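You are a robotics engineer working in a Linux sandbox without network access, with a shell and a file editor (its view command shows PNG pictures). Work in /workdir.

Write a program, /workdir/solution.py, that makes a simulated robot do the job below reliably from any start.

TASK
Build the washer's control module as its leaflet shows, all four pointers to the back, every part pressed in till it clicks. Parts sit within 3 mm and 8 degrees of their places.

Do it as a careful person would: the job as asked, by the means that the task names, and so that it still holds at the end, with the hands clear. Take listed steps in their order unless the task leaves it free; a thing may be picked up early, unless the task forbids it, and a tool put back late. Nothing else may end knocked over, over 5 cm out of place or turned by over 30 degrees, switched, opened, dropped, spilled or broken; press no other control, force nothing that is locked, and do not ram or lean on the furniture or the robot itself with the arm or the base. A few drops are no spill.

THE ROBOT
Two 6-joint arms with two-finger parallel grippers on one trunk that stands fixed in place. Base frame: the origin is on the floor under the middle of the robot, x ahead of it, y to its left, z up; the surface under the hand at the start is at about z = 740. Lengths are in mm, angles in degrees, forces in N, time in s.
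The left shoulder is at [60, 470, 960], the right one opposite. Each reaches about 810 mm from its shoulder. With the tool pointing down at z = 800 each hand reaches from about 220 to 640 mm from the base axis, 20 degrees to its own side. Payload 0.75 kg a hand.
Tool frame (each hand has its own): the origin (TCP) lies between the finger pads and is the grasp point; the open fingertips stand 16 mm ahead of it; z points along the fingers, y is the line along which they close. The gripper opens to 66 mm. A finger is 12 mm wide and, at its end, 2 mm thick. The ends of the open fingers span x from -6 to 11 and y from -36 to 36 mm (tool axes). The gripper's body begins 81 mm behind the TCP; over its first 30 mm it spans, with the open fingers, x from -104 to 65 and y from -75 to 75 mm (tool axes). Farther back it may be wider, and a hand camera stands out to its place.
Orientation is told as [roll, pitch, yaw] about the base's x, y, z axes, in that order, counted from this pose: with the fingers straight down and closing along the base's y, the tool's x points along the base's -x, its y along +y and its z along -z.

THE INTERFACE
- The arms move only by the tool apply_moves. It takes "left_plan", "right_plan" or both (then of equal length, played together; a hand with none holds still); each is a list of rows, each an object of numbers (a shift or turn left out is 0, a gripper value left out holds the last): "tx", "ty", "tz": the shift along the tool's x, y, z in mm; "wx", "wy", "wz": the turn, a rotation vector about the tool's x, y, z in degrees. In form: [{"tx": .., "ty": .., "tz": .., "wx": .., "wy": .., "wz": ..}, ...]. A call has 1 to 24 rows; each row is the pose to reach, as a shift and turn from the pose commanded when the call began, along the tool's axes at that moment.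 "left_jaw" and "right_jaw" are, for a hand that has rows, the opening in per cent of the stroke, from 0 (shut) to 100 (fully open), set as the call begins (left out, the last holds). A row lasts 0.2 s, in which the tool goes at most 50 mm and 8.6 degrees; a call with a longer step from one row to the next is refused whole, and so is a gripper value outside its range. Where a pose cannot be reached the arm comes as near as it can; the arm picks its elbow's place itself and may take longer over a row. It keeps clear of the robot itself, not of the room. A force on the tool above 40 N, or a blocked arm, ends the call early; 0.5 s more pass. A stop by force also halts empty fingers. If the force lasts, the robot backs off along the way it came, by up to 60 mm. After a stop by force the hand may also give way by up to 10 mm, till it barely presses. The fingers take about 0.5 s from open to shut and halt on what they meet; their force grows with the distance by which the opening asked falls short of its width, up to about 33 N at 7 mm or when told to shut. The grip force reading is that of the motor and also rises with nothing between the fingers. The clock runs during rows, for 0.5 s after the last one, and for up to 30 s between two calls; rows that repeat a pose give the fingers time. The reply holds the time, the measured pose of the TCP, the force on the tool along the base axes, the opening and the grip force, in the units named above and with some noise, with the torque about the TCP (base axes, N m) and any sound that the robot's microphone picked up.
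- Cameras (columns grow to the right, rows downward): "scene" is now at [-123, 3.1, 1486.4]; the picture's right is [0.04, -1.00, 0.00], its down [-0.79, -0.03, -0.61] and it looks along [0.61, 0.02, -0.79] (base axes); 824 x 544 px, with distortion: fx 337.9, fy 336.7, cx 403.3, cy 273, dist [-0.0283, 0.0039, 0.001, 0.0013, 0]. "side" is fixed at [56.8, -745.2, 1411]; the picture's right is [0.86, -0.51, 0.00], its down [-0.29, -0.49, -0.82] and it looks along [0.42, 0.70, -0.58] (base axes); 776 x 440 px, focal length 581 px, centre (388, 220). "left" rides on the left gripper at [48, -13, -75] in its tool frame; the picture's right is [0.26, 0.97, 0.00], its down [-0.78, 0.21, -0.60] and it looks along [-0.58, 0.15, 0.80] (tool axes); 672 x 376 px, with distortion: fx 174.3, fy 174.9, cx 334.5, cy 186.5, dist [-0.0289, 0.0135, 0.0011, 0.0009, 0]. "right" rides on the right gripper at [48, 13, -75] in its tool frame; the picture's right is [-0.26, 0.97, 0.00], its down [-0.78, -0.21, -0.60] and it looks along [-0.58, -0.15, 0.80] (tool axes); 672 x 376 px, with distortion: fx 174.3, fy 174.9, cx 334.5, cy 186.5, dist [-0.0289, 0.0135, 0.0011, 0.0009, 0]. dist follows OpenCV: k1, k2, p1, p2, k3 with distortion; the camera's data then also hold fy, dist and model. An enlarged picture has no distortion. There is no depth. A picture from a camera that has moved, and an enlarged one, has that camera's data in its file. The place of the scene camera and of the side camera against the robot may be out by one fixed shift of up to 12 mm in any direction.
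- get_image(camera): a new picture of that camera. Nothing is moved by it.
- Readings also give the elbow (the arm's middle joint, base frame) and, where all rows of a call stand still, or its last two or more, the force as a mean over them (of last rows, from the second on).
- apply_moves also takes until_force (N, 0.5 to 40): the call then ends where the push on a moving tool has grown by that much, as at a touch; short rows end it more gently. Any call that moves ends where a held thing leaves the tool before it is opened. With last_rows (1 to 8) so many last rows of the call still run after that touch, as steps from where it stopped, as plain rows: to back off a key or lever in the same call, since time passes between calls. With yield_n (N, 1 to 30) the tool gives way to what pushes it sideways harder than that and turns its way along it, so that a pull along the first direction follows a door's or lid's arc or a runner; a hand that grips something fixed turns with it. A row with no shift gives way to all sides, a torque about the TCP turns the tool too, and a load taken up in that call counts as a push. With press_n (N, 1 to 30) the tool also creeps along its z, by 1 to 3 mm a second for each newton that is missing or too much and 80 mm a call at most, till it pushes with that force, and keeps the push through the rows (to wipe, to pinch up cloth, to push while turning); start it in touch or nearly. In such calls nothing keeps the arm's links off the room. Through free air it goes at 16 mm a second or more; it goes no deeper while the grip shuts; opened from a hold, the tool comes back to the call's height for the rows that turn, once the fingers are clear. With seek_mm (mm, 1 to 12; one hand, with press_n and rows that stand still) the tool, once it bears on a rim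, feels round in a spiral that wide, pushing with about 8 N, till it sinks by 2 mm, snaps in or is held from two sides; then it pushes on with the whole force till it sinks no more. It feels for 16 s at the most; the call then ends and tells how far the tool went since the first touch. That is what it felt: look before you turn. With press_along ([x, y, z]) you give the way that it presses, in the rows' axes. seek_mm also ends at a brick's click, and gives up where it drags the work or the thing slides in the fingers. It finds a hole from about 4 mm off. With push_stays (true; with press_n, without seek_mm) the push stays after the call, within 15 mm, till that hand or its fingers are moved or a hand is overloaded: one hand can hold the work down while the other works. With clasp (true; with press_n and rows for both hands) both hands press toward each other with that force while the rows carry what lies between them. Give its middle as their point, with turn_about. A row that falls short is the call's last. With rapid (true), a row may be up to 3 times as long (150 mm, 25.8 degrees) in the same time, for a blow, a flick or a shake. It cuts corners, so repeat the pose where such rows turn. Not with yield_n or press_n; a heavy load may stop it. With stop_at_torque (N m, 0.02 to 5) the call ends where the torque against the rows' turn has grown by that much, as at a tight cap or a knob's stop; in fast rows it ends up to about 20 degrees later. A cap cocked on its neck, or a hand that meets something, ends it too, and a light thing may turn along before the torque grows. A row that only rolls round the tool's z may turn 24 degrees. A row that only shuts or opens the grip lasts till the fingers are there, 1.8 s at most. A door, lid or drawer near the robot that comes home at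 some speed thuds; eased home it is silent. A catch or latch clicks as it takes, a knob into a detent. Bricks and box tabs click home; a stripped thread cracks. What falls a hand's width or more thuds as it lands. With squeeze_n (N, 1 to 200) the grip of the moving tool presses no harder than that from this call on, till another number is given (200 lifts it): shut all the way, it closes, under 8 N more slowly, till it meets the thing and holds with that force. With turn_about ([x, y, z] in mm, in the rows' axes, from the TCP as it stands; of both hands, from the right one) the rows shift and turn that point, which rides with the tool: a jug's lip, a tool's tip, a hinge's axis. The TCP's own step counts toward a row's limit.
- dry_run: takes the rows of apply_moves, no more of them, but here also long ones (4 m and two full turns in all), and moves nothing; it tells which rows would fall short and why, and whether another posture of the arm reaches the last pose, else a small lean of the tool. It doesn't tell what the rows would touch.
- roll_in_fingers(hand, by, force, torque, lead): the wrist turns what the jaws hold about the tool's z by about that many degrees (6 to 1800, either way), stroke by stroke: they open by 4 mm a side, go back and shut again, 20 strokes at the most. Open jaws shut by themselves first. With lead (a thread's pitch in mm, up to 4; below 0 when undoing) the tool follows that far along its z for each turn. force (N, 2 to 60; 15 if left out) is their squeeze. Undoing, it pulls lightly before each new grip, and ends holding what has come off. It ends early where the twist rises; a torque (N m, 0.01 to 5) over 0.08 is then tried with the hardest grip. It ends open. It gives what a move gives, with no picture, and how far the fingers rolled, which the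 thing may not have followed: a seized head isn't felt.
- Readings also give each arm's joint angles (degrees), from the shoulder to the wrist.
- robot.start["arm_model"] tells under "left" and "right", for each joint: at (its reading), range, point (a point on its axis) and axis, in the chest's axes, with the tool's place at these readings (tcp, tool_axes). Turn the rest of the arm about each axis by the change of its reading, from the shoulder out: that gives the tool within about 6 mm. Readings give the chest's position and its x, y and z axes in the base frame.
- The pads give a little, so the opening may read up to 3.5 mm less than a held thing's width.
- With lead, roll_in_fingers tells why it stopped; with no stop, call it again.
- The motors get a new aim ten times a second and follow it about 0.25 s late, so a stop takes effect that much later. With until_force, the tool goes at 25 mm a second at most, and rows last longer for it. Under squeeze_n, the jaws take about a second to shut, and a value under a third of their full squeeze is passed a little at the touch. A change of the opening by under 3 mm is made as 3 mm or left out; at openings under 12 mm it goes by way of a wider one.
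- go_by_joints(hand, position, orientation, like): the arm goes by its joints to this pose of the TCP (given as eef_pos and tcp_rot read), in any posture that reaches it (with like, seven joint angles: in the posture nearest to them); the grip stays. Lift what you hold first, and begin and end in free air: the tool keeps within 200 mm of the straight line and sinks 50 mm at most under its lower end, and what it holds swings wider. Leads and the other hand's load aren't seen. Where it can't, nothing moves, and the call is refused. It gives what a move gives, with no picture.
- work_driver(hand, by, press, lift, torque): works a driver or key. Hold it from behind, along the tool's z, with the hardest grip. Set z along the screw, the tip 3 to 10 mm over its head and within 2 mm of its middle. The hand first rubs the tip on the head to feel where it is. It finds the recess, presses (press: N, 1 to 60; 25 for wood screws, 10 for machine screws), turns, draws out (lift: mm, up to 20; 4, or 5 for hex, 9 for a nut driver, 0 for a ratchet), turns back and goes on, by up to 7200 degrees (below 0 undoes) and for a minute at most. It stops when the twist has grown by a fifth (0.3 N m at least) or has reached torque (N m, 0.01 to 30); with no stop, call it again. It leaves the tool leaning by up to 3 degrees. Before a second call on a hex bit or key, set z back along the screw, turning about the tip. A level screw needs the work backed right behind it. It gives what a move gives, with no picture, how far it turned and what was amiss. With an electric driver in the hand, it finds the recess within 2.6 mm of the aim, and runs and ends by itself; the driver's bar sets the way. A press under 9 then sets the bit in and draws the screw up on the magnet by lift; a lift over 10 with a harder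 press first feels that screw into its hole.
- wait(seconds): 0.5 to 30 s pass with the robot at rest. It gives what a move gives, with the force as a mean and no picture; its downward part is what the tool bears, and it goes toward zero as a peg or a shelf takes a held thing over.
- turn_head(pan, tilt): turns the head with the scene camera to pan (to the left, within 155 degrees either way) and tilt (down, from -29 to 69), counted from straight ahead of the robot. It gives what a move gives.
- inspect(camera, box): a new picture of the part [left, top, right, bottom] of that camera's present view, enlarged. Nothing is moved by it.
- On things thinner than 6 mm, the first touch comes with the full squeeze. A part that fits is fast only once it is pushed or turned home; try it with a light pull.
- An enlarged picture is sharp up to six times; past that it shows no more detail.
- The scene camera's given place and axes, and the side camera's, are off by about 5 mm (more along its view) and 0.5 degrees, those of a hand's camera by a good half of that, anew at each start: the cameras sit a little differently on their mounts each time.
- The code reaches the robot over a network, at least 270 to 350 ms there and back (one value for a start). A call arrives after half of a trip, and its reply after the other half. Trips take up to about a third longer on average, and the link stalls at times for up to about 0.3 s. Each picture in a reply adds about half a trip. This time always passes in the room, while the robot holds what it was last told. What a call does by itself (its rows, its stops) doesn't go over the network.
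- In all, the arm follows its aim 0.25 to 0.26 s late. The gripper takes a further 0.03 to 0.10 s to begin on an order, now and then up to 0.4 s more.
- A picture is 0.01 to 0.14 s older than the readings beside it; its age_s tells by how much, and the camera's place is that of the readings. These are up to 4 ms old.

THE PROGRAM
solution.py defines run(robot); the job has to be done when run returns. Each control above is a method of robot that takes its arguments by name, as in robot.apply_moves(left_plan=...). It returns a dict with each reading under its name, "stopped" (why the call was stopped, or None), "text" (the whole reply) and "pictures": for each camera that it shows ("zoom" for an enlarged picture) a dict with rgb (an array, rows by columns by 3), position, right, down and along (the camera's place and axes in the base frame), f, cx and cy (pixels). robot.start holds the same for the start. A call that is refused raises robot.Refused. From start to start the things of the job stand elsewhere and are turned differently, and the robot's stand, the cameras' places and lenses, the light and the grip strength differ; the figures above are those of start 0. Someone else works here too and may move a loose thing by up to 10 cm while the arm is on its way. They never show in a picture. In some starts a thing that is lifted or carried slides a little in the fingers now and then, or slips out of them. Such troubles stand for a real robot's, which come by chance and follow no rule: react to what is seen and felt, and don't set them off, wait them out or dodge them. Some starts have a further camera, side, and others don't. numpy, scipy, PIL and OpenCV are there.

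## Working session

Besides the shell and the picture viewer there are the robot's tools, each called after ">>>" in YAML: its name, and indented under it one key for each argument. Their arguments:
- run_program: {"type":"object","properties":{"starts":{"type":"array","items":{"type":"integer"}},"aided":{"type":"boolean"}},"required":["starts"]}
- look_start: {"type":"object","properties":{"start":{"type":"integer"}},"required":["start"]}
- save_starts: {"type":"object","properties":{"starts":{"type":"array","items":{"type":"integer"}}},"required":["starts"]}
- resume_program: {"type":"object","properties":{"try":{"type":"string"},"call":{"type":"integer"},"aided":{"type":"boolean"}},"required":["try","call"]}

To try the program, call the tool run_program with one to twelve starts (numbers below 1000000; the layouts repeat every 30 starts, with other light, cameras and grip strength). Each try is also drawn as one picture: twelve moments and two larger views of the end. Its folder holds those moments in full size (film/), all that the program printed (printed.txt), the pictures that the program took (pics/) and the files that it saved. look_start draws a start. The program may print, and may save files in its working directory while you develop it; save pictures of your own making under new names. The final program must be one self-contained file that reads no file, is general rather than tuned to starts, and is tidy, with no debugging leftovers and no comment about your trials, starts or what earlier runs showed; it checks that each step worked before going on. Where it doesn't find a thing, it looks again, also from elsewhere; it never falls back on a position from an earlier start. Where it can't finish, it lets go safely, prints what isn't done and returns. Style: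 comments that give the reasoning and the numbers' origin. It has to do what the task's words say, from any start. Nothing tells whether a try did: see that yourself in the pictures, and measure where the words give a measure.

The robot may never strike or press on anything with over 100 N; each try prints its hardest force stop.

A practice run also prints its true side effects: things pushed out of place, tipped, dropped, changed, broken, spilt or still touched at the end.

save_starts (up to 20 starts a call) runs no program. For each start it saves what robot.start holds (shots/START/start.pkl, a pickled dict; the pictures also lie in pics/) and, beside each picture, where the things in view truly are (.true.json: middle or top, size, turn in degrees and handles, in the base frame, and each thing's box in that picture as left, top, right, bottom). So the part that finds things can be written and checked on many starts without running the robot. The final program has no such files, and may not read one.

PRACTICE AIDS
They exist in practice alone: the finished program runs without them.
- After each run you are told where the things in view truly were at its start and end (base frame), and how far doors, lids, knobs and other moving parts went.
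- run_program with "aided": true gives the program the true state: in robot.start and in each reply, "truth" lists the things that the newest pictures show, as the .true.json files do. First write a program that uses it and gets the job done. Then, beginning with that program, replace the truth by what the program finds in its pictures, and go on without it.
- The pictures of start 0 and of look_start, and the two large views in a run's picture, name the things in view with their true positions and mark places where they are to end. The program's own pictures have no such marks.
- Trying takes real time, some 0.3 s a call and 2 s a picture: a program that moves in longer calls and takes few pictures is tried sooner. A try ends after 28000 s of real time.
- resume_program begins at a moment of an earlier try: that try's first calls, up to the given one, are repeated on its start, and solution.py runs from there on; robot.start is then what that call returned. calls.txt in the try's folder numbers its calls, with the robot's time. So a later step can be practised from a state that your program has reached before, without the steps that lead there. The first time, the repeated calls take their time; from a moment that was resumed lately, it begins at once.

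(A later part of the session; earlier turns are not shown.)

```bash
cd /workdir; cat src/i_hands.py
```

```text
# ---------------------------------------------------------------------------------------------
# What a hand does: picking up, setting down, threading into a seat, and pressing home.
# ---------------------------------------------------------------------------------------------

SEAT_GAP = 1.0   # a part that has clicked stands this high over its socket
PAD_GIVE = 1.3   # the opening reads this much less than a held thing's width
# Where pins are tried, against the socket as it was seen. The funnels take them from about 1.3 mm
# off; the arm itself errs by up to 1 mm, so the middle is worth several tries.
TRIALS = ((0, 0), (0, 0), (0, 1.3), (0, -1.3), (0, 0), (1.8, 0), (-1.8, 0), (0, 0),
          (1.5, 2), (-1.5, -2), (-1.5, 2), (1.5, -2))
ROCKING = np.array([(1, 0), (0, 1), (-1, 0), (0, -1), (0, 0)])


def view_size(kind):
    return 70 if kind.name in KINDS else 190


def air_for(room, tool, width):
    """The widest opening, up to WIDE beside each finger, that touches nothing."""
    for air in (WIDE, 3.0, 2.2):
        if room.easy.gap(apply(tool, hand_points(width + 2 * air)[FINGERS])) > 0.5:
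            return width + 2 * air
    return width + 2 * NARROW


def squared(kind, grasp):
    """The grasp once the pads have pushed and turned the thing to lie flat between them."""
    closing, tip = grasp[:3, 1], apply(grasp, TIP)
    flat = unit(closing * (1, 1, 0)) if kind.round else np.eye(3)[np.abs(closing).argmax()]
    flat = flat * np.sign(flat @ closing)
    middle = min((middle for middle, _ in kind.handles), key=lambda m: np.linalg.norm(m - tip))
    if abs(flat[2]) > 0.9:
        middle = EZ * (kind.height - kind.pins) / 2
    R = Rotation.align_vectors([flat], [closing])[0].as_matrix() @ grasp[:3, :3]
    return pose(R, tip - flat * ((tip - middle) @ flat) - R @ TIP)


class Hold:
    """A thing in a hand. The grasp is the tool's pose in the thing's axes."""

    def __init__(self, arm, part, grasp, width):
        self.arm, self.part, self.width = arm, part, width
        self.grasp = self.expected = squared(part.kind, grasp)

    @property
    def T(self):
        return self.arm.T @ inverse(self.grasp)

    def doubt(self, spread):
        """A covariance of the thing's pose that is given at the fingertips, in the tool's axes."""
        R, tip = self.expected[:3, :3], apply(self.expected, TIP)
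        carry = np.kron(np.eye(2), R)
        carry[:3, 3:] = np.cross(tip, R.T).T * np.pi / 180
        doubt = carry @ np.diag(np.square(spread)) @ carry.T
        doubt[5, 5] += 9 * self.part.kind.round  # a knob may roll between the pads
        return doubt

    def check(self):
        """Looks at the thing in the fingers. Returns whether it has slid."""
        arm, kind = self.arm, self.part.kind
        if arm.opening < self.width / 2 - PAD_GIVE:
            raise Trouble(f"the {kind.name} has left the fingers")
        tip = apply(self.expected, TIP)
        view = arm.look(apply(self.T, kind.middle if kind.name in KINDS else tip), view_size(kind))
        expected = view.tool @ inverse(self.expected)
        # One view tells depth poorly, so what was seen before the grip counts for much ...
        T, share, _ = fit([view], kind.shape, expected, self.doubt((0.7, 0.6, 0.7, 0.5, 1.2, 0.5)))
        # ... unless the picture is clearly explained better by a slide.
        wide = self.doubt((3, 1, 3, 2, 10, 2))
        slid = fit([view], kind.shape, expected, wide, widths=(20, 14, 8, 5, 3, 2, 1.5))
        if max(share, slid[1]) < 0.8:
            pivot = shift(tip)
            turns = [expected @ pivot @ pose(rot(self.expected[:3, 1] * angle)) @ inverse(pivot)
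                     for angle in np.arange(-60, 61, 6)]
            for _, guess in slide(view, kind.shape, turns, 110, stride=4)[:4]:
                slid = max(slid, fit([view], kind.shape, guess, wide), key=lambda found: found[1])
        print("    hold %.2f %s | %.2f %s" % (share, motion_of(inverse(expected) @ T), slid[1], motion_of(inverse(expected) @ slid[0])), "open %.1f" % arm.opening)  # DEV
        has_slid = slid[1] > share + 0.07
        if has_slid:
            T, share = slid[:2]
            self.expected = inverse(T) @ view.tool
        shot(view, "hold", (kind.shape, T))  # DEV
        self.grasp = inverse(T) @ view.tool
        if share < 0.5:
            raise Trouble(f"the {kind.name} is not seen in the fingers")
        return has_slid


class Hands:
    def __init__(self, arms, bench):
        self.arms, self.bench = arms, bench
        self.height = bench.level + 85  # clears the finished module with a part in the fingers
        self.hold = None

    def park(self, *but):
        for arm in self.arms:
            if arm not in but and distance(arm.T, park_pose(arm))[0] > 60:
                arm.travel(park_pose(arm), self.height)
                arm.jump(park_pose(arm))

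    def locate(self, view, holder, point, *without):
        """The pose of a carrier, or of the tray, as a hand's camera sees it near a point."""
        bench = self.bench
        shape, built = bench.built(holder, *without)
        covers = bench.covers(view, point, holder, *built, *without, reach=110)
        spread = (2.5, 2.5, 0.8, 0.4, 0.4, 1.5)
        T, share, _ = refit([view], shape, holder.T, spread, covers, 0.8)
        if share < 0.72:
            T, share, _ = search(view, shape, holder.T, 120, spread, covers, (-6, -3, 0, 3, 6))
        print("    locate %s %.2f" % (holder.kind.name, share), motion_of(inverse(holder.T) @ T))  # DEV
        shot(view, "locate", (shape, T))  # DEV
        if share < 0.62:
            raise Trouble(f"the {holder.kind.name} is not where it was")
        if holder is not bench.stand:
            holder.lie_flat(T)
        return T

    def find(self, part, views):
        """The pose of a loose thing in a hand's views; the newest comes first."""
        kind, bench = part.kind, self.bench
        if kind.name in CARRIERS:
            return self.locate(views[0], part, part.middle)
        found = bench.identify([kind], views, part.middle, part, guess=part)
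        print("    find %.2f" % found.worth, motion_of(inverse(part.T) @ part.alike(found.T)), truth_of(self, kind, found.T))  # DEV
        shot(views[0], "find", (kind.shape, found.T))  # DEV
        if found.worth < 0.35:
            bench.parts.remove(part)
            raise Trouble(f"a {kind.name} is not where it was")
        covers = bench.covers(views[0], found.middle, part)
        T = part.alike(found.T)
        T = fit(views, kind.shape, T, spread_for(T, 2, 0.7, 1.5, 4), covers, (5, 3, 2, 1.5))[0]
        part.own, part.worth = T, found.worth
        return T

    def pick(self, part, move, room):
        """Looks at a thing from close by and grips it. Returns False if the plan no longer fits."""
        arm, kind, grasp = move.arm, part.kind, Grasps([move.grasp], [move.width], [0])
        self.park(arm)
        planned = part.T @ move.grasp
        rise = max(28, 6 - room.easy.gap(apply(planned, hand_points(STROKE))))
        arm.travel(shift(0, 0, rise) @ planned, self.height, STROKE)
        spot = part.middle if kind.name in KINDS else apply(planned, TIP)
        views = [arm.look(spot, view_size(kind) + 15)]
        T = self.find(part, views)
        off, turned = distance(T @ move.grasp, planned)
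        if off > 6 or turned > 12 or not np.isfinite(grasp.prices([arm], part.T, room)).any():
            return False
        opening = air_for(room, part.T @ move.grasp, move.width)
        arm.glide(shift(0, 0, rise) @ T @ move.grasp, opening=opening)
        rise = max(12, kind.radius * (kind.name in KINDS) - 4)
        arm.glide(shift(0, 0, rise) @ T @ move.grasp, 10)
        arm.settle(shift(0, 0, rise) @ T @ move.grasp, tolerance=(1.2, 1.2, 2), tries=3)
        views.insert(0, arm.look(spot, view_size(kind)))
        before, T = T, self.find(part, views)
        if distance(T @ move.grasp, before @ move.grasp)[0] > 3:
            return False
        goal = T @ move.grasp
        arm.glide(goal, 5)
        arm.settle(goal, tolerance=(1.5, 1.5, 1.0), tries=2)
        reached = inverse(T) @ arm.T
        print("    at", apply(arm.T, TIP) - apply(goal, TIP), "opening %.1f of %.1f" % (opening, move.width))  # DEV
        if np.linalg.norm(apply(arm.T, TIP) - apply(goal, TIP)) < 3.5:
            arm.relax(0, 4)
        if abs(arm.opening + PAD_GIVE - move.width) > 2.5:
            part.failed.append((arm, goal))
            arm.relax(opening)
            raise Trouble(f"the fingers missed the {kind.name}")
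        self.hold = Hold(arm, part, reached, move.width)
        return True

    def lift(self):
        arm, part = self.hold.arm, self.hold.part
        raised = shift(0, 0, 35) @ arm.T
        arm.glide(raised, 8, learn=False)
        if part.kind.name in CARRIERS:  # a board's weight shows in how far the arm sags
            give = (JOINT_GIVE * arm.torques(arm.q)) @ -arm.jacobian(arm.q)[2]
            arm.load = np.clip((raised[2, 3] - arm.T[2, 3]) / give, 0.01, 6)
            print("    load %.1f" % arm.load)  # DEV
        self.hold.check()

    def release(self, room, rise=28):
        """Opens no wider than there is room for, and goes straight up."""
        hold, arm = self.hold, self.hold.arm
        arm.load, self.hold = 0.0, None
        if hold.part.holder is None:
            hold.part.own = hold.T
        arm.relax()
        arm.relax(air_for(room, arm.T, hold.width), 3)
        arm.glide(shift(0, 0, rise) @ arm.T, 7)

    def set_down(self, target, room):
        hold, arm = self.hold, self.hold.arm
        arm.travel(shift(0, 0, 14) @ target.T @ hold.grasp, self.height)
        if hold.check() and not self.suits(target, room):
            return
        goal = target.T @ hold.grasp
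        arm.glide(shift(0, 0, 5) @ goal, 5)
        arm.glide(shift(0, 0, -0.5) @ goal, 2, learn=False)
        print("    set down", motion_of(inverse(target.T) @ hold.T))  # DEV
        if hold.T[2, 3] > target.T[2, 3] + 0.3:
            arm.dip(hold.T[2, 3] - target.T[2, 3] + 0.5)
        level = shift(0, 0, target.T[2, 3] - hold.T[2, 3]) @ hold.T
        self.release(room)
        hold.part.own, hold.part.failed = level, []

    def drop(self, room):
        """Gets rid of a part that is held so awkwardly that it can't be laid down on a face."""
        hold, arm, bench = self.hold, self.hold.arm, self.bench
        spots = apply(bench.tray, [(x, y, 0) for x in range(-190, 80, 15) for y in range(-320, 321, 15)])
        spots = spots[np.argsort(-bench.clearance(spots, room.relief).clip(0, 45)
                                 + np.linalg.norm(spots - arm.T[:3, 3], axis=1) / 20)]
        for spot in spots[:60]:
            over = shift((spot - apply(hold.T, hold.part.kind.middle)) * (1, 1, 0))
            gap = room.easy.gap(apply(over, np.r_[apply(arm.T, hand_points(hold.width + 2 * WIDE)),
                                                  apply(hold.T, hold.part.kind.probes)]))
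            goal = shift(0, 0, 0.7 - gap) @ over @ arm.T
            if arm.strain(goal) < 4:
                arm.travel(shift(0, 0, 10) @ goal, self.height)
                arm.glide(goal, 3)
                self.release(room)
                raise Trouble(f"the {hold.part.kind.name} had to be laid down anyhow")
        raise Trouble(f"there is no room for the {hold.part.kind.name}")

    def suits(self, target, room):
        hold = self.hold
        return np.isfinite(Grasps([hold.grasp], [hold.width], [0]).prices([hold.arm], target.T,
                                                                           room)).any()

    def thread(self, target, room):
        """Feels the held thing's pins or holes into their seat. Returns that, or None on a slide."""
        hold, arm, kind = self.hold, self.hold.arm, self.hold.part.kind
        gap, heights = 2.5, []  # the gap covers the doubt in the heights of both
        for attempt, trial in enumerate(TRIALS):
            if attempt in (0, 1, 4, 7):
                # From here both the held thing and the seat beyond it are in the picture.
                vantage = shift(0, 0, kind.entry + 10) @ target.holder.T @ target.seat \
                    @ hold.grasp @ shift(0, 0, -30)
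                arm.travel(vantage, self.height if attempt == 0 else 0)
                if hold.check() and not self.suits(target, room):
                    return None
                spot = apply(target.holder.T, target.seat[:3, 3])
                view = arm.look(spot, 1.6 * view_size(kind))
                view.covers = view.covers + [(kind.shape, hold.T, 1.0)]
                seat = self.locate(view, target.holder, spot, hold.part) @ target.seat
                arm.glide(shift(0, 0, kind.entry + 10) @ seat @ hold.grasp)
            nose = apply(inverse(hold.grasp), -EZ * kind.pins)
            above = shift(np.r_[trial, kind.entry] - gap * arm.arc()[0]) @ seat @ hold.grasp
            arm.glide(above, 5, learn=attempt == 0)
            arm.settle(above, nose, (0.6, 0.6, 1.5))

            def height():
                return apply(inverse(seat) @ arm.T, nose)[2] + kind.pins

            def where(): return "%s F %s" % (apply(inverse(seat) @ arm.T, nose) + EZ * kind.pins, arm.force.round(0))  # DEV
            print("    try", trial, where())  # DEV
            # It is in once it is well below the socket's top, or below where it was held up before.
            enough, clicks = max([kind.entry - 3.5] + [z - 2.4 for z in heights]), arm.clicks
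            arm.dip(height() - kind.entry + 2.5)
            print("      dip", where())  # DEV
            for force, sway in ((4, 0), (7, 1.5), (11, 2.5)):
                if force > 7 and height() > kind.entry - 1.2:
                    break
                arm.play([arm.pushing(arm.q, force, way * sway) for way in ROCKING])
                print("      sink", force, where())  # DEV
                if height() < enough or arm.clicks > clicks:
                    return seat
            heights.append(height())
            arm.relax()
            arm.glide(shift(0, 0, kind.entry + gap + 3 - height()) @ arm.T, 4, learn=False)
        raise Trouble(f"the {kind.name} does not go into its seat")

    def bear_down(self, arm, steps, clicks):
        """Presses with (force, sway) after (force, sway), until there is a click."""
        anchor, start = arm.q, arm.T[2, 3]
        for force, sway in steps:
            if arm.clicks > clicks or arm.T[2, 3] < start - 14:
                break
            ways = ROCKING.repeat(2, 0) if sway else np.zeros((3, 2))
            arm.play([arm.pushing(anchor, force, way * sway) for way in ways])
            print("      press", force, sway, (arm.T - arm.forward(anchor))[:3, 3], arm.force.round(0), arm.clicks - clicks)  # DEV
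        arm.play([arm.pushing(anchor, 4), arm.aim_at(anchor)])
        return arm.clicks > clicks

    def put_in(self, target, room):
        """Threads the held thing into a seat, presses as hard as the grip can bear, and lets go."""
        hold, arm, part = self.hold, self.hold.arm, self.hold.part
        clicks = arm.clicks
        seat = self.thread(target, room)
        if seat is None:
            return
        if target.holder is self.bench.stand:
            self.release(room)
            part.own, part.failed = seat, []
            return
        part.holder = target.holder
        part.own = shift(0, 0, SEAT_GAP * (part.kind.name in KINDS)) @ target.seat
        # The pads begin to slide at about 20 N.
        part.clicked = self.bear_down(arm, ((10, 0), (15, 0), (18, 0), (18, 2)), clicks)
        print("    pressed", part.clicked, motion_of(inverse(seat) @ hold.T))  # DEV
        self.release(room)
        part.clicked = arm.clicks > clicks

    def punch(self, part, shunned):
        """Presses a part home with the flat of the fingers' ends. Returns the (arm, pose) used."""
        bench, kind = self.bench, part.kind
        middle, size = kind.handles[0]
        top, opening = middle + EZ * size[2] / 2, np.clip(min(size[:2]) - 7, 0, 14)
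        poses, costs = [], []
        for azimuth, lean, roll in itertools.product(range(0, 360, 15), range(0, 41, 4), (0, 180)):
            # A leaning hand bears on the low corners of its fingers; they go over the middle.
            low = TIP_WIDTH / 2 * (lean > 0) * about(2, azimuth) @ about(1, -lean) @ EX
            poses.append(tool_pose(top + low, azimuth, lean, roll))
            costs.append((lean / 10) ** 2)
        room = Room(bench.relief(part), bench.limit)
        punches = Grasps(poses, np.full(len(poses), opening - 2 * NARROW), costs)
        prices = punches.prices(self.arms, part.T, room) + punches.costs
        for arm, tool in shunned:
            prices[self.arms.index(arm), np.einsum("kij,ij->k", punches.poses[:, :3, :3],
                                                   tool[:3, :3]) > 2.5] += 3
        a, k = np.unravel_index(prices.argmin(), prices.shape)
        if not np.isfinite(prices[a, k]):
            raise Trouble(f"no hand can press on the {kind.name}")
        arm, punch = self.arms[a], punches.poses[k]
        print("    punch", arm.name, "lean %.0f" % angle_between(punch[:3, 2], -EZ), "price %.1f" % prices[a, k])  # DEV
        self.park(arm)
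        arm.travel(shift(0, 0, 30) @ part.T @ punch, self.height, STROKE)
        home, T = self.seen_in_seat(arm, part)
        place = apply(T, top) - apply(home, top)
        above = shift(place[0], place[1], np.clip(place[2], 2.5, 6) + 4) @ home @ punch
        arm.glide(shift(0, 0, 15) @ above, opening=opening)
        arm.glide(above, 5)
        arm.settle(above, tolerance=(1.0, 1.0, 1.5), tries=4)
        clicks = arm.clicks
        arm.dip(arm.T[2, 3] - (home @ punch)[2, 3] + 1)
        print("      touch", apply(arm.T, TIP) - apply(home @ punch, TIP), arm.force.round(0))  # DEV
        # Push fits take up to about 25 N; rocking frees one that has jammed aslant.
        part.clicked = self.bear_down(arm, ((8, 0), (15, 0), (21, 0), (26, 0), (26, 2), (30, 2),
                                            (30, 4)), clicks)
        arm.glide(shift(0, 0, 30) @ arm.T, 8, learn=False)
        return arm, punch

    def seen_in_seat(self, arm, part):
        """Looks at a part that was put in. Returns the pose that it should have, and has."""
        kind = part.kind
        view = arm.look(part.middle, 1.6 * view_size(kind))
        view.covers, own = view.covers + [(kind.shape, part.T, 2.0)], view.covers
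        home = self.locate(view, part.holder, part.middle, part) @ part.own
        view.covers = own
        covers = self.bench.covers(view, part.middle, part)
        T, share, _ = max((fit([view], kind.shape, home @ shift(0, 0, z), (1.5, 1.5, 1.5, 4, 4, 4),
                               covers) for z in (0, 3, 6)), key=lambda found: found[1])
        print("    in seat %.2f" % share, motion_of(inverse(home) @ T))  # DEV
        shot(view, "seat", (kind.shape, T))  # DEV
        if not part.clicked and (share < 0.55 or angle_between(T[:3, 2], EZ) > 15):
            part.own, part.holder = part.T, None
            raise Trouble(f"the {kind.name} has not stayed in its seat")
        return home, T
```

```bash
cd /workdir; cat src/j_job.py xdev.py
```

```text
# ---------------------------------------------------------------------------------------------
# The job.
# ---------------------------------------------------------------------------------------------

PLACES = [[(name, "housing", seat[:3, 3]) for name, seat in BOARD_PLACES.items()], *STEPS]
MOST_TROUBLES = 60


def footprint(*poses, margin=0.0):
    """A relief of the ground that the housing covers on its way through some poses."""
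    shape, ring = Shape(), rectangle(0, 0, 0, 144 + 2 * margin, 196 + 2 * margin)
    corners = np.vstack([apply(T, ring) for T in poses])
    shape.solid(np.r_[corners, corners + 50 * EZ], None)
    return Relief(0).add(shape, np.eye(4))


class Job:
    def __init__(self, robot):
        self.robot = robot
        self.arms = [Arm(robot, name) for name in ("left", "right")]
        self.bench = self.hands = None
        self.head = np.eye(4)  # the scene camera's true pose against its given one
        self.tables, self.troubles = {}, 0

    # Looking

    def find_tray(self):
        """The scene camera's view of the tray, and its pose; the head turns until it shows."""
        for pan, tilt in ((0, 50), (15, 45), (-15, 45), (0, 60), (0, 38)):
            self.robot.turn_head(pan=pan, tilt=tilt)
            picture = self.robot.get_image(camera="scene")["pictures"]["scene"]
            tray = find_mat(View(picture))
            if tray is None:
                continue
            view = mosaic(self.robot, picture, apply(tray, SURVEYED))
            tray, share, _ = search(view, STAGE, tray, 60, (8, 8, 8, 0.7, 0.7, 2), (), (-1, 0, 1),
                                    (-12, 0, 12))
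            if share > 0.6:
                # The tray lies level on the table; what the picture says else is the camera's error.
                level = shift(*tray[:2, 3], TABLE_HEIGHT + MAT_HEIGHT) @ spin(heading(tray[:3, 0]))
                self.picture, self.head = picture, level @ inverse(tray)
                view.T = self.head @ view.T
                return view, level
        raise Trouble("the tray is not to be seen")

    def prepare(self):
        for arm in self.arms:
            arm.jump(park_pose(arm))
        view, tray = self.find_tray()
        self.bench = Bench(tray)
        self.hands = Hands(self.arms, self.bench)
        self.survey(view)
        stage = Shape().add(TRAY, np.eye(4))
        for carrier in self.bench.carriers.values():
            stage.add(carrier.kind.shape, inverse(tray) @ carrier.T)
        for arm in self.arms:
            arm.limit = self.bench.limit
            if cached_calibration(arm): continue  # DEV
            if not any(calibrate(arm, tray, stage) for _ in range(3)):
                raise Trouble(f"the {arm.name} arm cannot be calibrated")
            cache_calibration(arm)  # DEV
            self.hands.park()

    def survey(self, view=None):
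        """Looks over the whole tray, with both arms out of the way."""
        bench, hold = self.bench, self.hands.hold
        if view is None:
            self.hands.park()
            view = mosaic(self.robot, self.picture, apply(bench.tray, SURVEYED))
            view.T = self.head @ view.T
        view.white = white_of([view], bench.tray)
        if hold is not None:
            hold.part.own = hold.T
        bench.review(view, hold and hold.part)
        bench.discover(view)
        dev_survey(self, view)  # DEV

    def sweep(self, name):
        """Looks for a missing part with the hands' cameras, behind and between things."""
        bench = self.bench
        for x, y, arm in itertools.product((110, -60, -190), (60, 280), self.arms):
            found = calibration_pose(arm, bench.tray, self.hands.height, (x, y), 30, 35, 180)
            if bench.missing()[name] and found is not None:
                self.hands.park(arm)
                arm.travel(arm.cleared(found[0], 0), self.hands.height, STROKE)
                bench.discover(arm.look(apply(bench.tray, (x, -arm.side * y, 0)), 260))

    def attempt(self, task, *arguments):
        """Does a task. After any trouble the hands go clear and all is looked at anew."""
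        try:
            return task(*arguments)
        except (Trouble, self.robot.Refused) as trouble:
            self.troubles += 1
            print("TROUBLE", trouble)  # DEV
            if self.troubles > MOST_TROUBLES:
                raise Trouble(f"too much went wrong, at last: {trouble}") from None
        self.recover()
        self.survey()
        return False

    def recover(self):
        """Lets go of what is seated or lost, keeps what is still held, and parks both arms."""
        hands, hold = self.hands, self.hands.hold
        if hold is not None and (hold.part.holder is not None or hold.part.kind.name == "housing"
                                 or hold.arm.opening < hold.width / 2 - PAD_GIVE):
            hands.hold, hold.arm.load = None, 0.0
            hold.arm.relax(hold.width + 2 * NARROW + 1, 3)
        for arm in self.arms:
            for _ in range(3):
                try:
                    if distance(arm.T, park_pose(arm))[0] > 60:
                        arm.glide(arm.cleared(arm.T, hands.height + 20), 12, learn=False)
                        hands.park(*set(self.arms) - {arm})
                    break
                except Trouble as trouble:
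                    print("TROUBLE in recovery", trouble)  # DEV
                    arm.jump(shift(0, 0, 60) @ arm.given_pose(arm.read))

    # Moving parts

    def stations(self, kind):
        if kind not in self.tables:
            self.tables = dict([*self.tables.items()][-1:])  # they are large
            self.tables[kind] = Stations(kind, self.arms, self.bench)
        return self.tables[kind]

    def carry(self, routes):
        """Makes one move, on the cheapest of some routes. Returns whether there was one to make."""
        hands = self.hands
        if hands.hold is None:
            moves = [(move, route) for route in routes for move in [route.best()] if move]
            if not moves:
                return False
            move, route = min(moves, key=lambda item: item[0].cost)
            dev_plan(self, route, move)  # DEV
            if not hands.pick(route.part, move, route.room):
                return True
            hands.lift()
        hold = hands.hold
        route = next(route for route in routes if route.part is hold.part)
        move = route.best(hold)
        dev_plan(self, route, move)  # DEV
        if move is None:
            hands.drop(route.room)
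        elif move.target.holder is None:
            hands.set_down(move.target, route.room)
        else:
            hands.put_in(move.target, route.room)
        return True

    def goals(self, name, on, place):
        holder = self.bench.carriers[on]
        goal = Target(holder.T @ shift(place), holder, shift(place))
        return [goal.turned(turn) for turn in {**KINDS, **CARRIERS}[name].turns]

    def seated(self, name, on, place):
        """The part that is in a place, or None."""
        return next((part for part in [*self.bench.carriers.values(), *self.bench.parts]
                     if part.holder is self.bench.carriers[on]
                     and np.linalg.norm(part.own[:3, 3] - place) < 3), None)

    def clear(self, reserved):
        """Moves the loose parts off some ground. Returns whether it is free."""
        for _ in range(20):
            hold = self.hands.hold
            parts = [hold.part] if hold else [
                part for part in self.bench.loose()
                if reserved.under(apply(part.T, part.kind.probes)).any()]
            if not parts:
                return True
            routes = (Route(self, part, [goal for place in itertools.chain(*STEPS)
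                                         if place[0] == part.kind.name
                                         for goal in self.planned_goals(*place)], reserved)
                      for part in parts)
            if not any(self.carry([route]) for route in routes):
                return False
        return False

    def planned_goals(self, name, on, place):
        """The goals of a place, once the housing is at its berth and the boards are in it."""
        carrier = self.berth @ BOARD_PLACES.get(on, np.eye(4))
        return [Target(carrier @ goal.seat) for goal in self.goals(name, on, place)]

    def choose_berth(self):
        """Where the housing is best built up: the arms press straight only up to 590 mm out."""
        bench, housing = self.bench, self.bench.carriers["housing"]
        room = Room(bench.ground, bench.limit)
        tops = np.array([apply(BOARD_PLACES.get(on, np.eye(4)), np.add(place, 18 * EZ))
                         for _, on, place in itertools.chain(*STEPS)])
        leans = np.arange(0, 41, 4)
        carriers = [bench.carriers[name] for name in CARRIERS]
        starts = [grasps_of(part.kind).prices(self.arms, part.T, room) + grasps_of(part.kind).costs
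                  for part in carriers]
        grid = [bench.tray @ shift(x, y) for x in range(-135, 1, 15) for y in (-30, -15, 0, 15, 30)]
        options = []
        for T in grid + ([housing.T] if distance(bench.tray, housing.T)[1] < 2 else []):
            presses = [[arm.strain(np.array([tool_pose(top, heading(top - arm.shoulder), lean)
                                             for lean in leans])) + (leans / 10) ** 2
                        for top in apply(T, tops)] for arm in self.arms]
            swept = footprint(housing.T, T, margin=15)
            blockers = sum(swept.under(apply(part.T, part.kind.probes)).any()
                           for part in bench.loose())
            way = distance(housing.T, T)[0]
            cost = np.min(presses, (0, 2)).clip(0, 30).sum() / 2 + 1.5 * blockers + way / 50 \
                + 2 * (way > 0) + max(420 - T[0, 3], 0) / 3
            options.append((cost, T))
        best = (np.inf, housing.T)
        for cost, T in sorted(options, key=lambda option: option[0]):
            if cost < best[0]:
                for part, start in zip(carriers, starts):
                    goal = T @ BOARD_PLACES.get(part.kind.name, np.eye(4))
                    if distance(goal, part.T)[0] > 0:
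                        cost += (start + grasps_of(part.kind).prices(self.arms, goal, room)).min()
                best = min(best, (cost, T), key=lambda option: option[0])
        print("berth %.1f" % best[0], motion_of(inverse(bench.tray) @ best[1]))  # DEV
        return best[1]

    def bring_housing(self):
        """Slides the housing to its berth, square to the tray. Returns whether it is there."""
        hands, housing = self.hands, self.bench.carriers["housing"]
        off, turned = distance(housing.T, self.berth)
        if not self.clear(footprint(housing.T, self.berth, margin=15 if off > 8 else 3)):
            return False
        if off < 8 and turned < 2:
            return True
        route = Route(self, housing, [Target(self.berth)])
        move = route.best()
        dev_plan(self, route, move)  # DEV
        if move is not None and hands.pick(housing, move, route.room):
            hold, arm = hands.hold, move.arm
            for _ in range(2):
                arm.glide(shift(0, 0, 0.5) @ self.berth @ hold.grasp, 10, learn=False)
                hold.check()
            start = housing.T
            hands.release(route.room)
            slid, housing.own = housing.own, start
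            housing.lie_flat(slid)
        return False

    def fill(self, name, on, place):
        """Brings a part into its place and presses it home. Returns whether it has clicked."""
        bench, hands, punched = self.bench, self.hands, []
        for _ in range(12):
            part = self.seated(name, on, place)
            if part is not None and (part.clicked or len(punched) == 3):
                return part.clicked
            if part is not None:
                punched.append(hands.punch(part, punched))
                continue
            if name in KINDS and not bench.loose(name):
                self.sweep(name)
            parts = [bench.carriers[name]] if name in CARRIERS else bench.loose(name)
            if hands.hold is not None and hands.hold.part not in parts:
                self.clear(Relief(0))
            if not self.carry([Route(self, part, self.goals(name, on, place)) for part in parts]):
                print("NO WAY", name, len(parts))  # DEV
                return False
        return False

    def undone(self, places):
        return [place for place in places if not getattr(self.seated(*place), "clicked", False)]

    def build(self):
        if not self.undone(PLACES[0]) == PLACES[0]: pass  # DEV
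        else:  # DEV
            self.berth = self.choose_berth()
            any(self.attempt(self.bring_housing) for _ in range(6))
        for step in PLACES:
            for _ in range(4):
                self.survey()
                for place in self.undone(step):
                    checkpoint(self, place)  # DEV
                    self.attempt(self.fill, *place)
                if not self.undone(step):
                    break
            else:
                print("STEP FAILED", self.undone(step))  # DEV
                if step is not PLACES[0]: continue  # DEV
                return
import pickle, time, os, re, json, glob
np.set_printoptions(precision=2,suppress=True,linewidth=200)
def save(view,name,**extra):
    cv2.imwrite(name+'.png',view.rgb[...,::-1])
    pickle.dump(dict({k:v for k,v in vars(view).items() if k not in('rgb','image','covers')},**extra),open(name+'.vw','wb'))
class Tap:
    """counts calls"""
    def __init__(self,robot,n=0): self.robot=robot; self.n=n; self.start=robot.start; self.Refused=robot.Refused; self.clock=0; self.truth={}; self.latest=[]
    def __getattr__(self,name):
        f=getattr(self.robot,name)
        def call(**k):
            self.n+=1; r=f(**k); self.clock=r.get('clock',self.clock)
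            if r.get('truth'): self.latest=r['truth'] if isinstance(r['truth'],list) else r['truth'].get('things',[])
            h=re.findall(r'heard[^\n]*',r.get('text',''))
            if h: print('      [%d %s] %s'%(self.n,name,h))
            return r
        return call
def start_number():
    m=re.search(r'start(\d+)',os.getcwd()); return int(m.group(1)) if m else -1
DEV=dict(job=None,shots=True)
def shot(view,label,*things):
    if not DEV['shots']: return
    im=None
    for shape,T in things: im=draw(view,shape,T,view.covers,im)
    n=DEV['job'].robot.n
    cv2.imwrite('s%04d_%s.jpg'%(n,label.replace(' ','_')),view.rgb[...,::-1] if im is None else im)
    print('      shot',n)
NM={'nylon clip':'clip','jumper plug':'jumper','plug-in fuse':'fuse','display module':'display','cycle dial':'dial','option knob':'knob'}
def true_tray():
    if 'tray' not in DEV:
        try:
            T=[t for f in glob.glob('/workdir/shots/%d/pics/*.true.json'%(start_number()%30)) for t in json.load(open(f))['things']]
            mb=[t for t in T if t['name'].startswith('main')][0]['centre']; DEV['tray']=np.array([mb[0]-36,mb[1]-230,751.])
        except Exception: DEV['tray']=None
    return DEV['tray']
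def truth_of(hands,kind,T):
    L=[t for t in DEV['job'].robot.latest if NM.get(t['name'],t['name'])==kind.name]
    if not L or true_tray() is None: return ''
    c=apply(inverse(hands.bench.tray)@T,(0,0,(kind.height-kind.pins)/2))+true_tray()
    t=min(L,key=lambda t:np.linalg.norm(t['centre']-c))
    return 'TRUTH err %s tilt %.0f/%d'%((c-t['centre']).round(1),angle_between(T[:3,2],EZ),t['tilt'])+(' yaw %.0f/%d'%(heading(T[:3,0]),wrap(t['yaw']+90)) if kind.round else '')
def cache_file(arm): return '/workdir/cache/n%d_%s.pkl'%(start_number(),arm.name)
def cached_calibration(arm):
    if not os.path.exists(cache_file(arm)): return False
    tray,arm.offsets,arm.mount,base,arm.learnt,arm.white=pickle.load(open(cache_file(arm),'rb'))
    arm.base=DEV['job'].bench.tray@inverse(tray)@base; return True
def cache_calibration(arm):
    pickle.dump((DEV['job'].bench.tray,arm.offsets,arm.mount,arm.base,arm.learnt,arm.white),open(cache_file(arm),'wb'))
    print('calibrated',arm.name,arm.offsets,motion_of(arm.mount),arm.learnt.ravel())
def dev_survey(job,view):
    b=job.bench; n=job.robot.n
    im=None
    for shape,T in b.things(b.stand): im=draw(view,shape,T,(),im)
    cv2.imwrite('s%04d_survey.jpg'%n,im)
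    if not DEV.get('saved'): save(view,'scene',tray=b.tray); DEV['saved']=1
    print('SURVEY',n,'missing',dict(b.missing()))
    for p in b.loose():
        t=truth_of(job.hands,p.kind,p.T); m=re.match(r'TRUTH err \[(.*)\] tilt (\d+)/(\d+)',t)
        if p.worth<.6 or m and (np.linalg.norm([float(x) for x in m.group(1).split()])>2.5 or abs(int(m.group(2))-int(m.group(3)))>8): print('   doubtful',p.kind.name,'%.2f'%p.worth,apply(inverse(b.tray),p.middle).round(0),t)
def dev_plan(job,route,move):
    if move is None: print('  PLAN none for',route.part.kind.name); return
    t=move.target; G=move.grasp; tray=inverse(job.bench.tray)
    print('  PLAN[%d %.0fs]'%(job.robot.n,job.robot.clock),'held' if job.hands.hold else 'pick',route.part.kind.name,move.arm.name,'%.1f'%move.cost,'at',apply(tray,route.part.middle).round(0),'lean %.0f>%.0f'%(angle_between((route.part.T@G)[:3,2],-EZ),angle_between((t.T@G)[:3,2],-EZ)),'close','XYZ'[np.abs(G[:3,1]).argmax()],'tip',apply(G,TIP).round(1),'->','mat' if t.holder is None else t.holder.kind.name,apply(tray,t.T[:3,3]).round(0))
ARMKEYS='offsets mount base learnt white aim read opening load limit clicks camera picture shoulder side name force'.split()
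def checkpoint(job,place):
    print('PLACE[%d %.0fs cpu %.0f]'%(job.robot.n,job.robot.clock,time.process_time()),place[0],tuple(float(x) for x in place[2]))
    if job.hands.hold is not None or not DEV['shots']: return
    b=job.bench; allp=[*b.carriers.values(),*b.parts]
    st=dict(n=job.robot.n,arms=[{k:getattr(a,k) for k in ARMKEYS} for a in job.arms],tray=b.tray,head=job.head,picture=job.picture,berth=job.berth,
        parts=[(p.kind.name,p.own,p.worth,None if p.holder is None else p.holder.kind.name,p.clicked) for p in allp])
    for d in [st['picture']]+[a['picture'] for a in st['arms']]: pass
    def slim(p): return dict(p,rgb=np.broadcast_to(np.uint8(0),p['rgb'].shape).shape)
    st['picture']=slim(st['picture'])
    for a in st['arms']: a['picture']=slim(a['picture'])
    pickle.dump(st,open('ck%04d.pkl'%job.robot.n,'wb'))
def restore(robot,f):
    st=pickle.load(open(f,'rb')); job=Job.__new__(Job); job.robot=robot; robot.n=st['n']; job.tables,job.troubles={},0
    def fat(p): return dict(p,rgb=np.zeros(p['rgb'],np.uint8))
    job.arms=[]
    for d in st['arms']:
        a=Arm.__new__(Arm); vars(a).update(d); a.robot=robot; a.picture=fat(d['picture']); job.arms.append(a)
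    job.head,job.picture,job.berth=st['head'],fat(st['picture']),st['berth']
    b=job.bench=Bench(st['tray']); job.hands=Hands(job.arms,b)
    for name,own,worth,holder,clicked in st['parts']:
        p=b.carriers[name] if name in CARRIERS else Part(KINDS[name],own,worth)
        p.own,p.clicked,p.holder=own,clicked,holder and b.carriers[holder]
        if name in KINDS: b.parts.append(p)
    return job
def run(robot):
    import contextlib, traceback
    robot=Tap(robot)
    with open('log.txt','w',buffering=1) as f, contextlib.redirect_stdout(f):
        try:
            if robot.start.get('clock',0)>1:
                job=DEV['job']=restore(robot,open('/workdir/resume_%d.txt'%start_number()).read().strip())
                for place in job.undone(list(itertools.chain(*PLACES)))[:1]: checkpoint(job,place); job.attempt(job.fill,*place)
            else:
                job=DEV['job']=Job(robot); job.prepare()
            job.build(); job.recover(); job.survey()
        except Exception: traceback.print_exc(file=f)
    job=DEV['job']; left=job.undone(list(itertools.chain(*PLACES)))
    print('calls',robot.n,'troubles',job.troubles,'cpu %.0f'%time.process_time(),'undone',[p[0] for p in left])
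```

```bash
cd /workdir; ls runs | tail -8; ls cache; ls shots
```

```text
023_start9
024_start9
025_start6
025_start9
026_start11
026_start6
026_start9
027_start9
0.pkl
11.pkl
14.pkl
6.pkl
9.pkl
n9_left.pkl
n9_right.pkl
0
1
10
11
12
13
14
15
16
17
18
19
2
3
4
5
6
7
8
9
```

```bash
cd /workdir; grep -n "PLACE\|TROUBLE\|NO WAY\|FAILED\|pressed\|forgets" runs/027_start9/log.txt | cut -c1-150 | head -120
```

```text
127:PLACE[142 376s cpu 63] main board (37.0, 0.0, 15.7)
167:    pressed False [-1.6   1.04  1.11  0.4   0.49  0.81]
185:PLACE[188 480s cpu 64] knob board (-37.0, 0.0, 15.7)
227:    pressed True [-0.47 -0.73  0.14 -0.29  0.31 -0.1 ]
233:PLACE[230 552s cpu 66] clip (0.0, 62.0, 16.1)
313:TROUBLE the housing is not where it was
320:PLACE[304 698s cpu 81] clip (0.0, -62.0, 16.1)
528:TROUBLE the clip had to be laid down anyhow
532:forgets clip -1.229842174232431
538:PLACE[494 1031s cpu 91] clip (0.0, 62.0, 16.1)
600:TROUBLE the housing is not where it was
604:forgets dial 0.14660945308213702
607:PLACE[547 1143s cpu 107] clip (0.0, -62.0, 16.1)
771:    pressed True [-0.12  0.5   4.05  0.03 -0.97 -1.37]
775:forgets clip -1.321066955281352
777:PLACE[700 1412s cpu 113] clip (0.0, 62.0, 16.1)
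991:TROUBLE the clip does not go into its seat
1000:PLACE[896 1780s cpu 125] clip (0.0, 62.0, 16.1)
1167:    pressed False [-0.34 -0.21  1.2   0.18  0.33  0.29]
1190:PLACE[1061 2084s cpu 131] blue relay (6.0, 30.0, 10.5)
1326:    pressed False [ 0.23  0.34  2.87 -1.07 -0.06  0.11]
1345:PLACE[1192 2336s cpu 135] blue relay (6.0, -30.0, 10.5)
1384:    pressed False [-0.41  0.14  1.11 -1.26  0.86 -0.18]
1401:PLACE[1235 2423s cpu 136] black relay (6.0, 58.0, 10.5)
1445:TROUBLE a black relay is not where it was
1449:forgets black relay 0.09212738580674924
1450:forgets display -0.5313372433009594
1451:forgets knob 0.08316466204659359
1452:forgets jumper -0.4737432077269489
1453:forgets blue key -0.4477956230098954
1454:forgets green key -0.25474370415033853
1455:forgets yellow key -0.2571382918178679
1456:forgets fuse -0.4202137601800408
1457:forgets dial 0.1448426508630012
1462:PLACE[1282 2526s cpu 182] black relay (6.0, -58.0, 10.5)
1467:TROUBLE a black relay is not where it was
1478:PLACE[1299 2573s cpu 184] black relay (6.0, 58.0, 10.5)
1770:    pressed False [ 0.15  0.15  3.86 -1.14  0.26 -0.72]
1789:PLACE[1537 3026s cpu 193] black relay (6.0, -58.0, 10.5)
1813:TROUBLE the fingers missed the black relay
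1817:forgets knob 0.2632816747094703
1818:forgets display -0.2805399170432133
1819:forgets jumper -0.1391384441726258
1820:forgets green key 0.21739023115216166
1821:forgets blue key -0.010695714610995324
1822:forgets fuse 0.20757885136562
1823:forgets yellow key 0.209403674692974
1835:PLACE[1578 3116s cpu 211] black relay (6.0, -58.0, 10.5)
1887:    pressed False [-1.61  3.79 -1.88  0.92  0.06 -0.68]
1957:PLACE[1684 3356s cpu 213] black relay (6.0, -58.0, 10.5)
2004:TROUBLE the black relay has not stayed in its seat
2008:forgets black relay -0.3753050088606074
2013:STEP FAILED [('black relay', 'main board', (6, -58, 10.5))]
2019:PLACE[1737 3460s cpu 215] jumper (-14.0, 78.0, 10.5)
2055:    pressed False [-0.77  0.04  1.   -1.48  0.71 -0.74]
2072:PLACE[1777 3550s cpu 216] fuse (14.0, -78.0, 10.5)
2257:TROUBLE the fuse does not go into its seat
2272:PLACE[1948 3861s cpu 226] fuse (14.0, -78.0, 10.5)
2344:    pressed False [-2.66  0.32  0.51  0.84 -0.33 -0.14]
2366:PLACE[2030 4017s cpu 230] green key (-14.0, -16.0, 9.5)
2506:    pressed True [-3.74  0.24 -0.15  0.69  0.34  0.38]
2508:PLACE[2142 4228s cpu 238] yellow key (-14.0, -44.0, 9.5)
2578:    pressed True [-2.05  0.3   0.3   0.66  0.32  0.92]
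2580:PLACE[2195 4334s cpu 243] blue key (-14.0, -72.0, 9.5)
2704:    pressed True [ 2.87  0.05  0.66 -0.42 -0.1   0.24]
2706:PLACE[2298 4529s cpu 249] display (2.0, 16.0, 10.5)
2741:    pressed True [ 0.16  0.01  0.21  1.28  0.17 -0.11]
2749:PLACE[2332 4587s cpu 252] knob (13.0, -44.0, 6.0)
2787:    pressed False [-0.99 -1.11  4.89 -0.67  0.46 -0.32]
2805:PLACE[2371 4661s cpu 254] knob (13.0, -16.0, 6.0)
2837:    pressed True [-0.12 -0.72  1.51 -0.64  0.38 -0.31]
2839:PLACE[2395 4705s cpu 255] knob (13.0, -72.0, 6.0)
2898:    pressed True [-0.7   1.22  1.94 -0.18  0.34  0.14]
2900:PLACE[2444 4816s cpu 258] dial (2.0, 56.0, 6.0)
2941:    pressed True [-0.59 -1.    2.1  -0.72  0.3  -0.13]
```

View /workdir/start0/pics/000_scene.png

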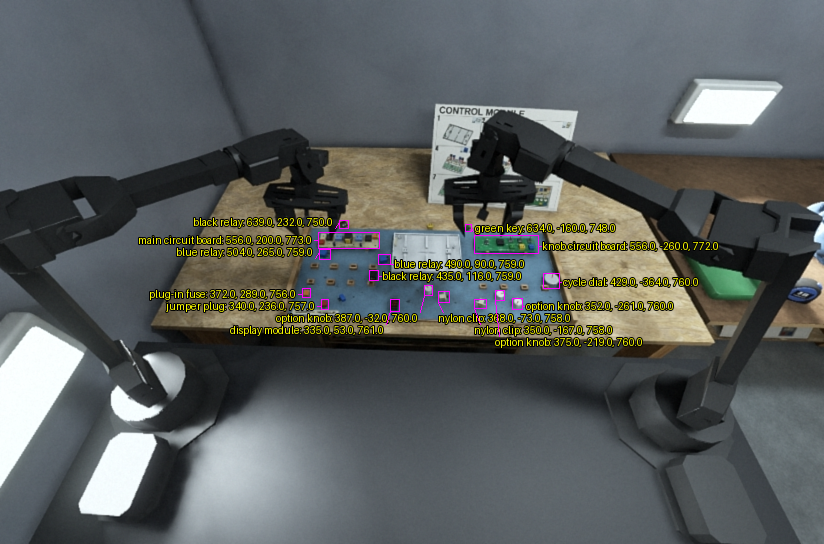

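```bash
cd /workdir/runs/027_start9; ls -la --time-style=full-iso | head -12; ls -lt --time-style=full-iso | head -5; ls -ltr --time-style=full-iso pics | head -4; ls pics | wc -l; ls film; head -c 600 calls.txt; nproc; free -m
```

```text
total 41312
drwxr-xr-x  4 agent agent   16384 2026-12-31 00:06:50.434938736 +0000 .
drwxr-xr-x 53 agent agent    4096 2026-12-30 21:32:34.627737841 +0000 ..
-rw-r--r--  1 agent agent   61323 1970-01-01 00:00:00.000000000 +0000 calls.txt
-rw-r--r--  1 agent agent    8045 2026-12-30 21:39:47.973107120 +0000 ck0142.pkl
-rw-r--r--  1 agent agent    8049 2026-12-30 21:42:18.237190507 +0000 ck0188.pkl
-rw-r--r--  1 agent agent    8053 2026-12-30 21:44:11.993063932 +0000 ck0230.pkl
-rw-r--r--  1 agent agent    8054 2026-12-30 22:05:15.605394527 +0000 ck0494.pkl
-rw-r--r--  1 agent agent    8058 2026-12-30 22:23:05.838151987 +0000 ck0700.pkl
-rw-r--r--  1 agent agent    8062 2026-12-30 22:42:48.535317182 +0000 ck1061.pkl
-rw-r--r--  1 agent agent    8066 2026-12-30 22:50:22.326610109 +0000 ck1192.pkl
-rw-r--r--  1 agent agent    8070 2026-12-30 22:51:55.718228598 +0000 ck1235.pkl
total 41292
drwxr-xr-x 2 agent agent    4096 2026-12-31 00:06:50.246938728 +0000 film
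-rw-r--r-- 1 agent agent  191375 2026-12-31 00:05:27.370935232 +0000 log.txt
-rw-r--r-- 1 agent agent      53 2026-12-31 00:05:27.370935232 +0000 printed.txt
-rw-r--r-- 1 agent agent  580884 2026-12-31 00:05:27.370935232 +0000 s2489_survey.jpg
total 207428
-rw-r--r-- 1 agent agent 353563 1970-01-01 00:00:00.000000000 +0000 978_zoom.png
-rw-r--r-- 1 agent agent    200 1970-01-01 00:00:00.000000000 +0000 978_zoom.json
-rw-r--r-- 1 agent agent 350233 1970-01-01 00:00:00.000000000 +0000 977_zoom.png
912
00_0s.png
01_97s.png
02_231s.png
03_549s.png
04_928s.png
05_1272s.png
06_1741s.png
07_2373s.png
08_3077s.png
09_3784s.png
10_4416s.png
11_4904s.png
1 2.3 s go_by_joints
2 4.7 s go_by_joints
3 6.2 s turn_head
4 6.6 s get_image
5 7.2 s inspect
6 7.8 s inspect
7 8.3 s inspect
8 8.9 s inspect
9 9.4 s inspect
10 10.0 s inspect
11 34.1 s apply_moves
12 34.5 s inspect
13 40.6 s apply_moves
14 40.9 s inspect
15 45.5 s apply_moves
16 45.9 s inspect
17 53.2 s apply_moves
18 55.9 s apply_moves
19 56.2 s inspect
20 61.5 s apply_moves
21 61.9 s inspect
22 68.7 s apply_moves
23 70.5 s apply_moves
24 70.8 s inspect
25 78.4 s apply_moves
26 84.1 s apply_moves
27 84.5 s inspect
28 91.7 s apply_moves
29 97.4 s apply_moves
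30 98.9 s apply_moves
31 99.3 s in2
               total        used        free      shared  buff/cache   available
Mem:            3984         301        3608          13         301        3683
Swap:              0           0           0
```

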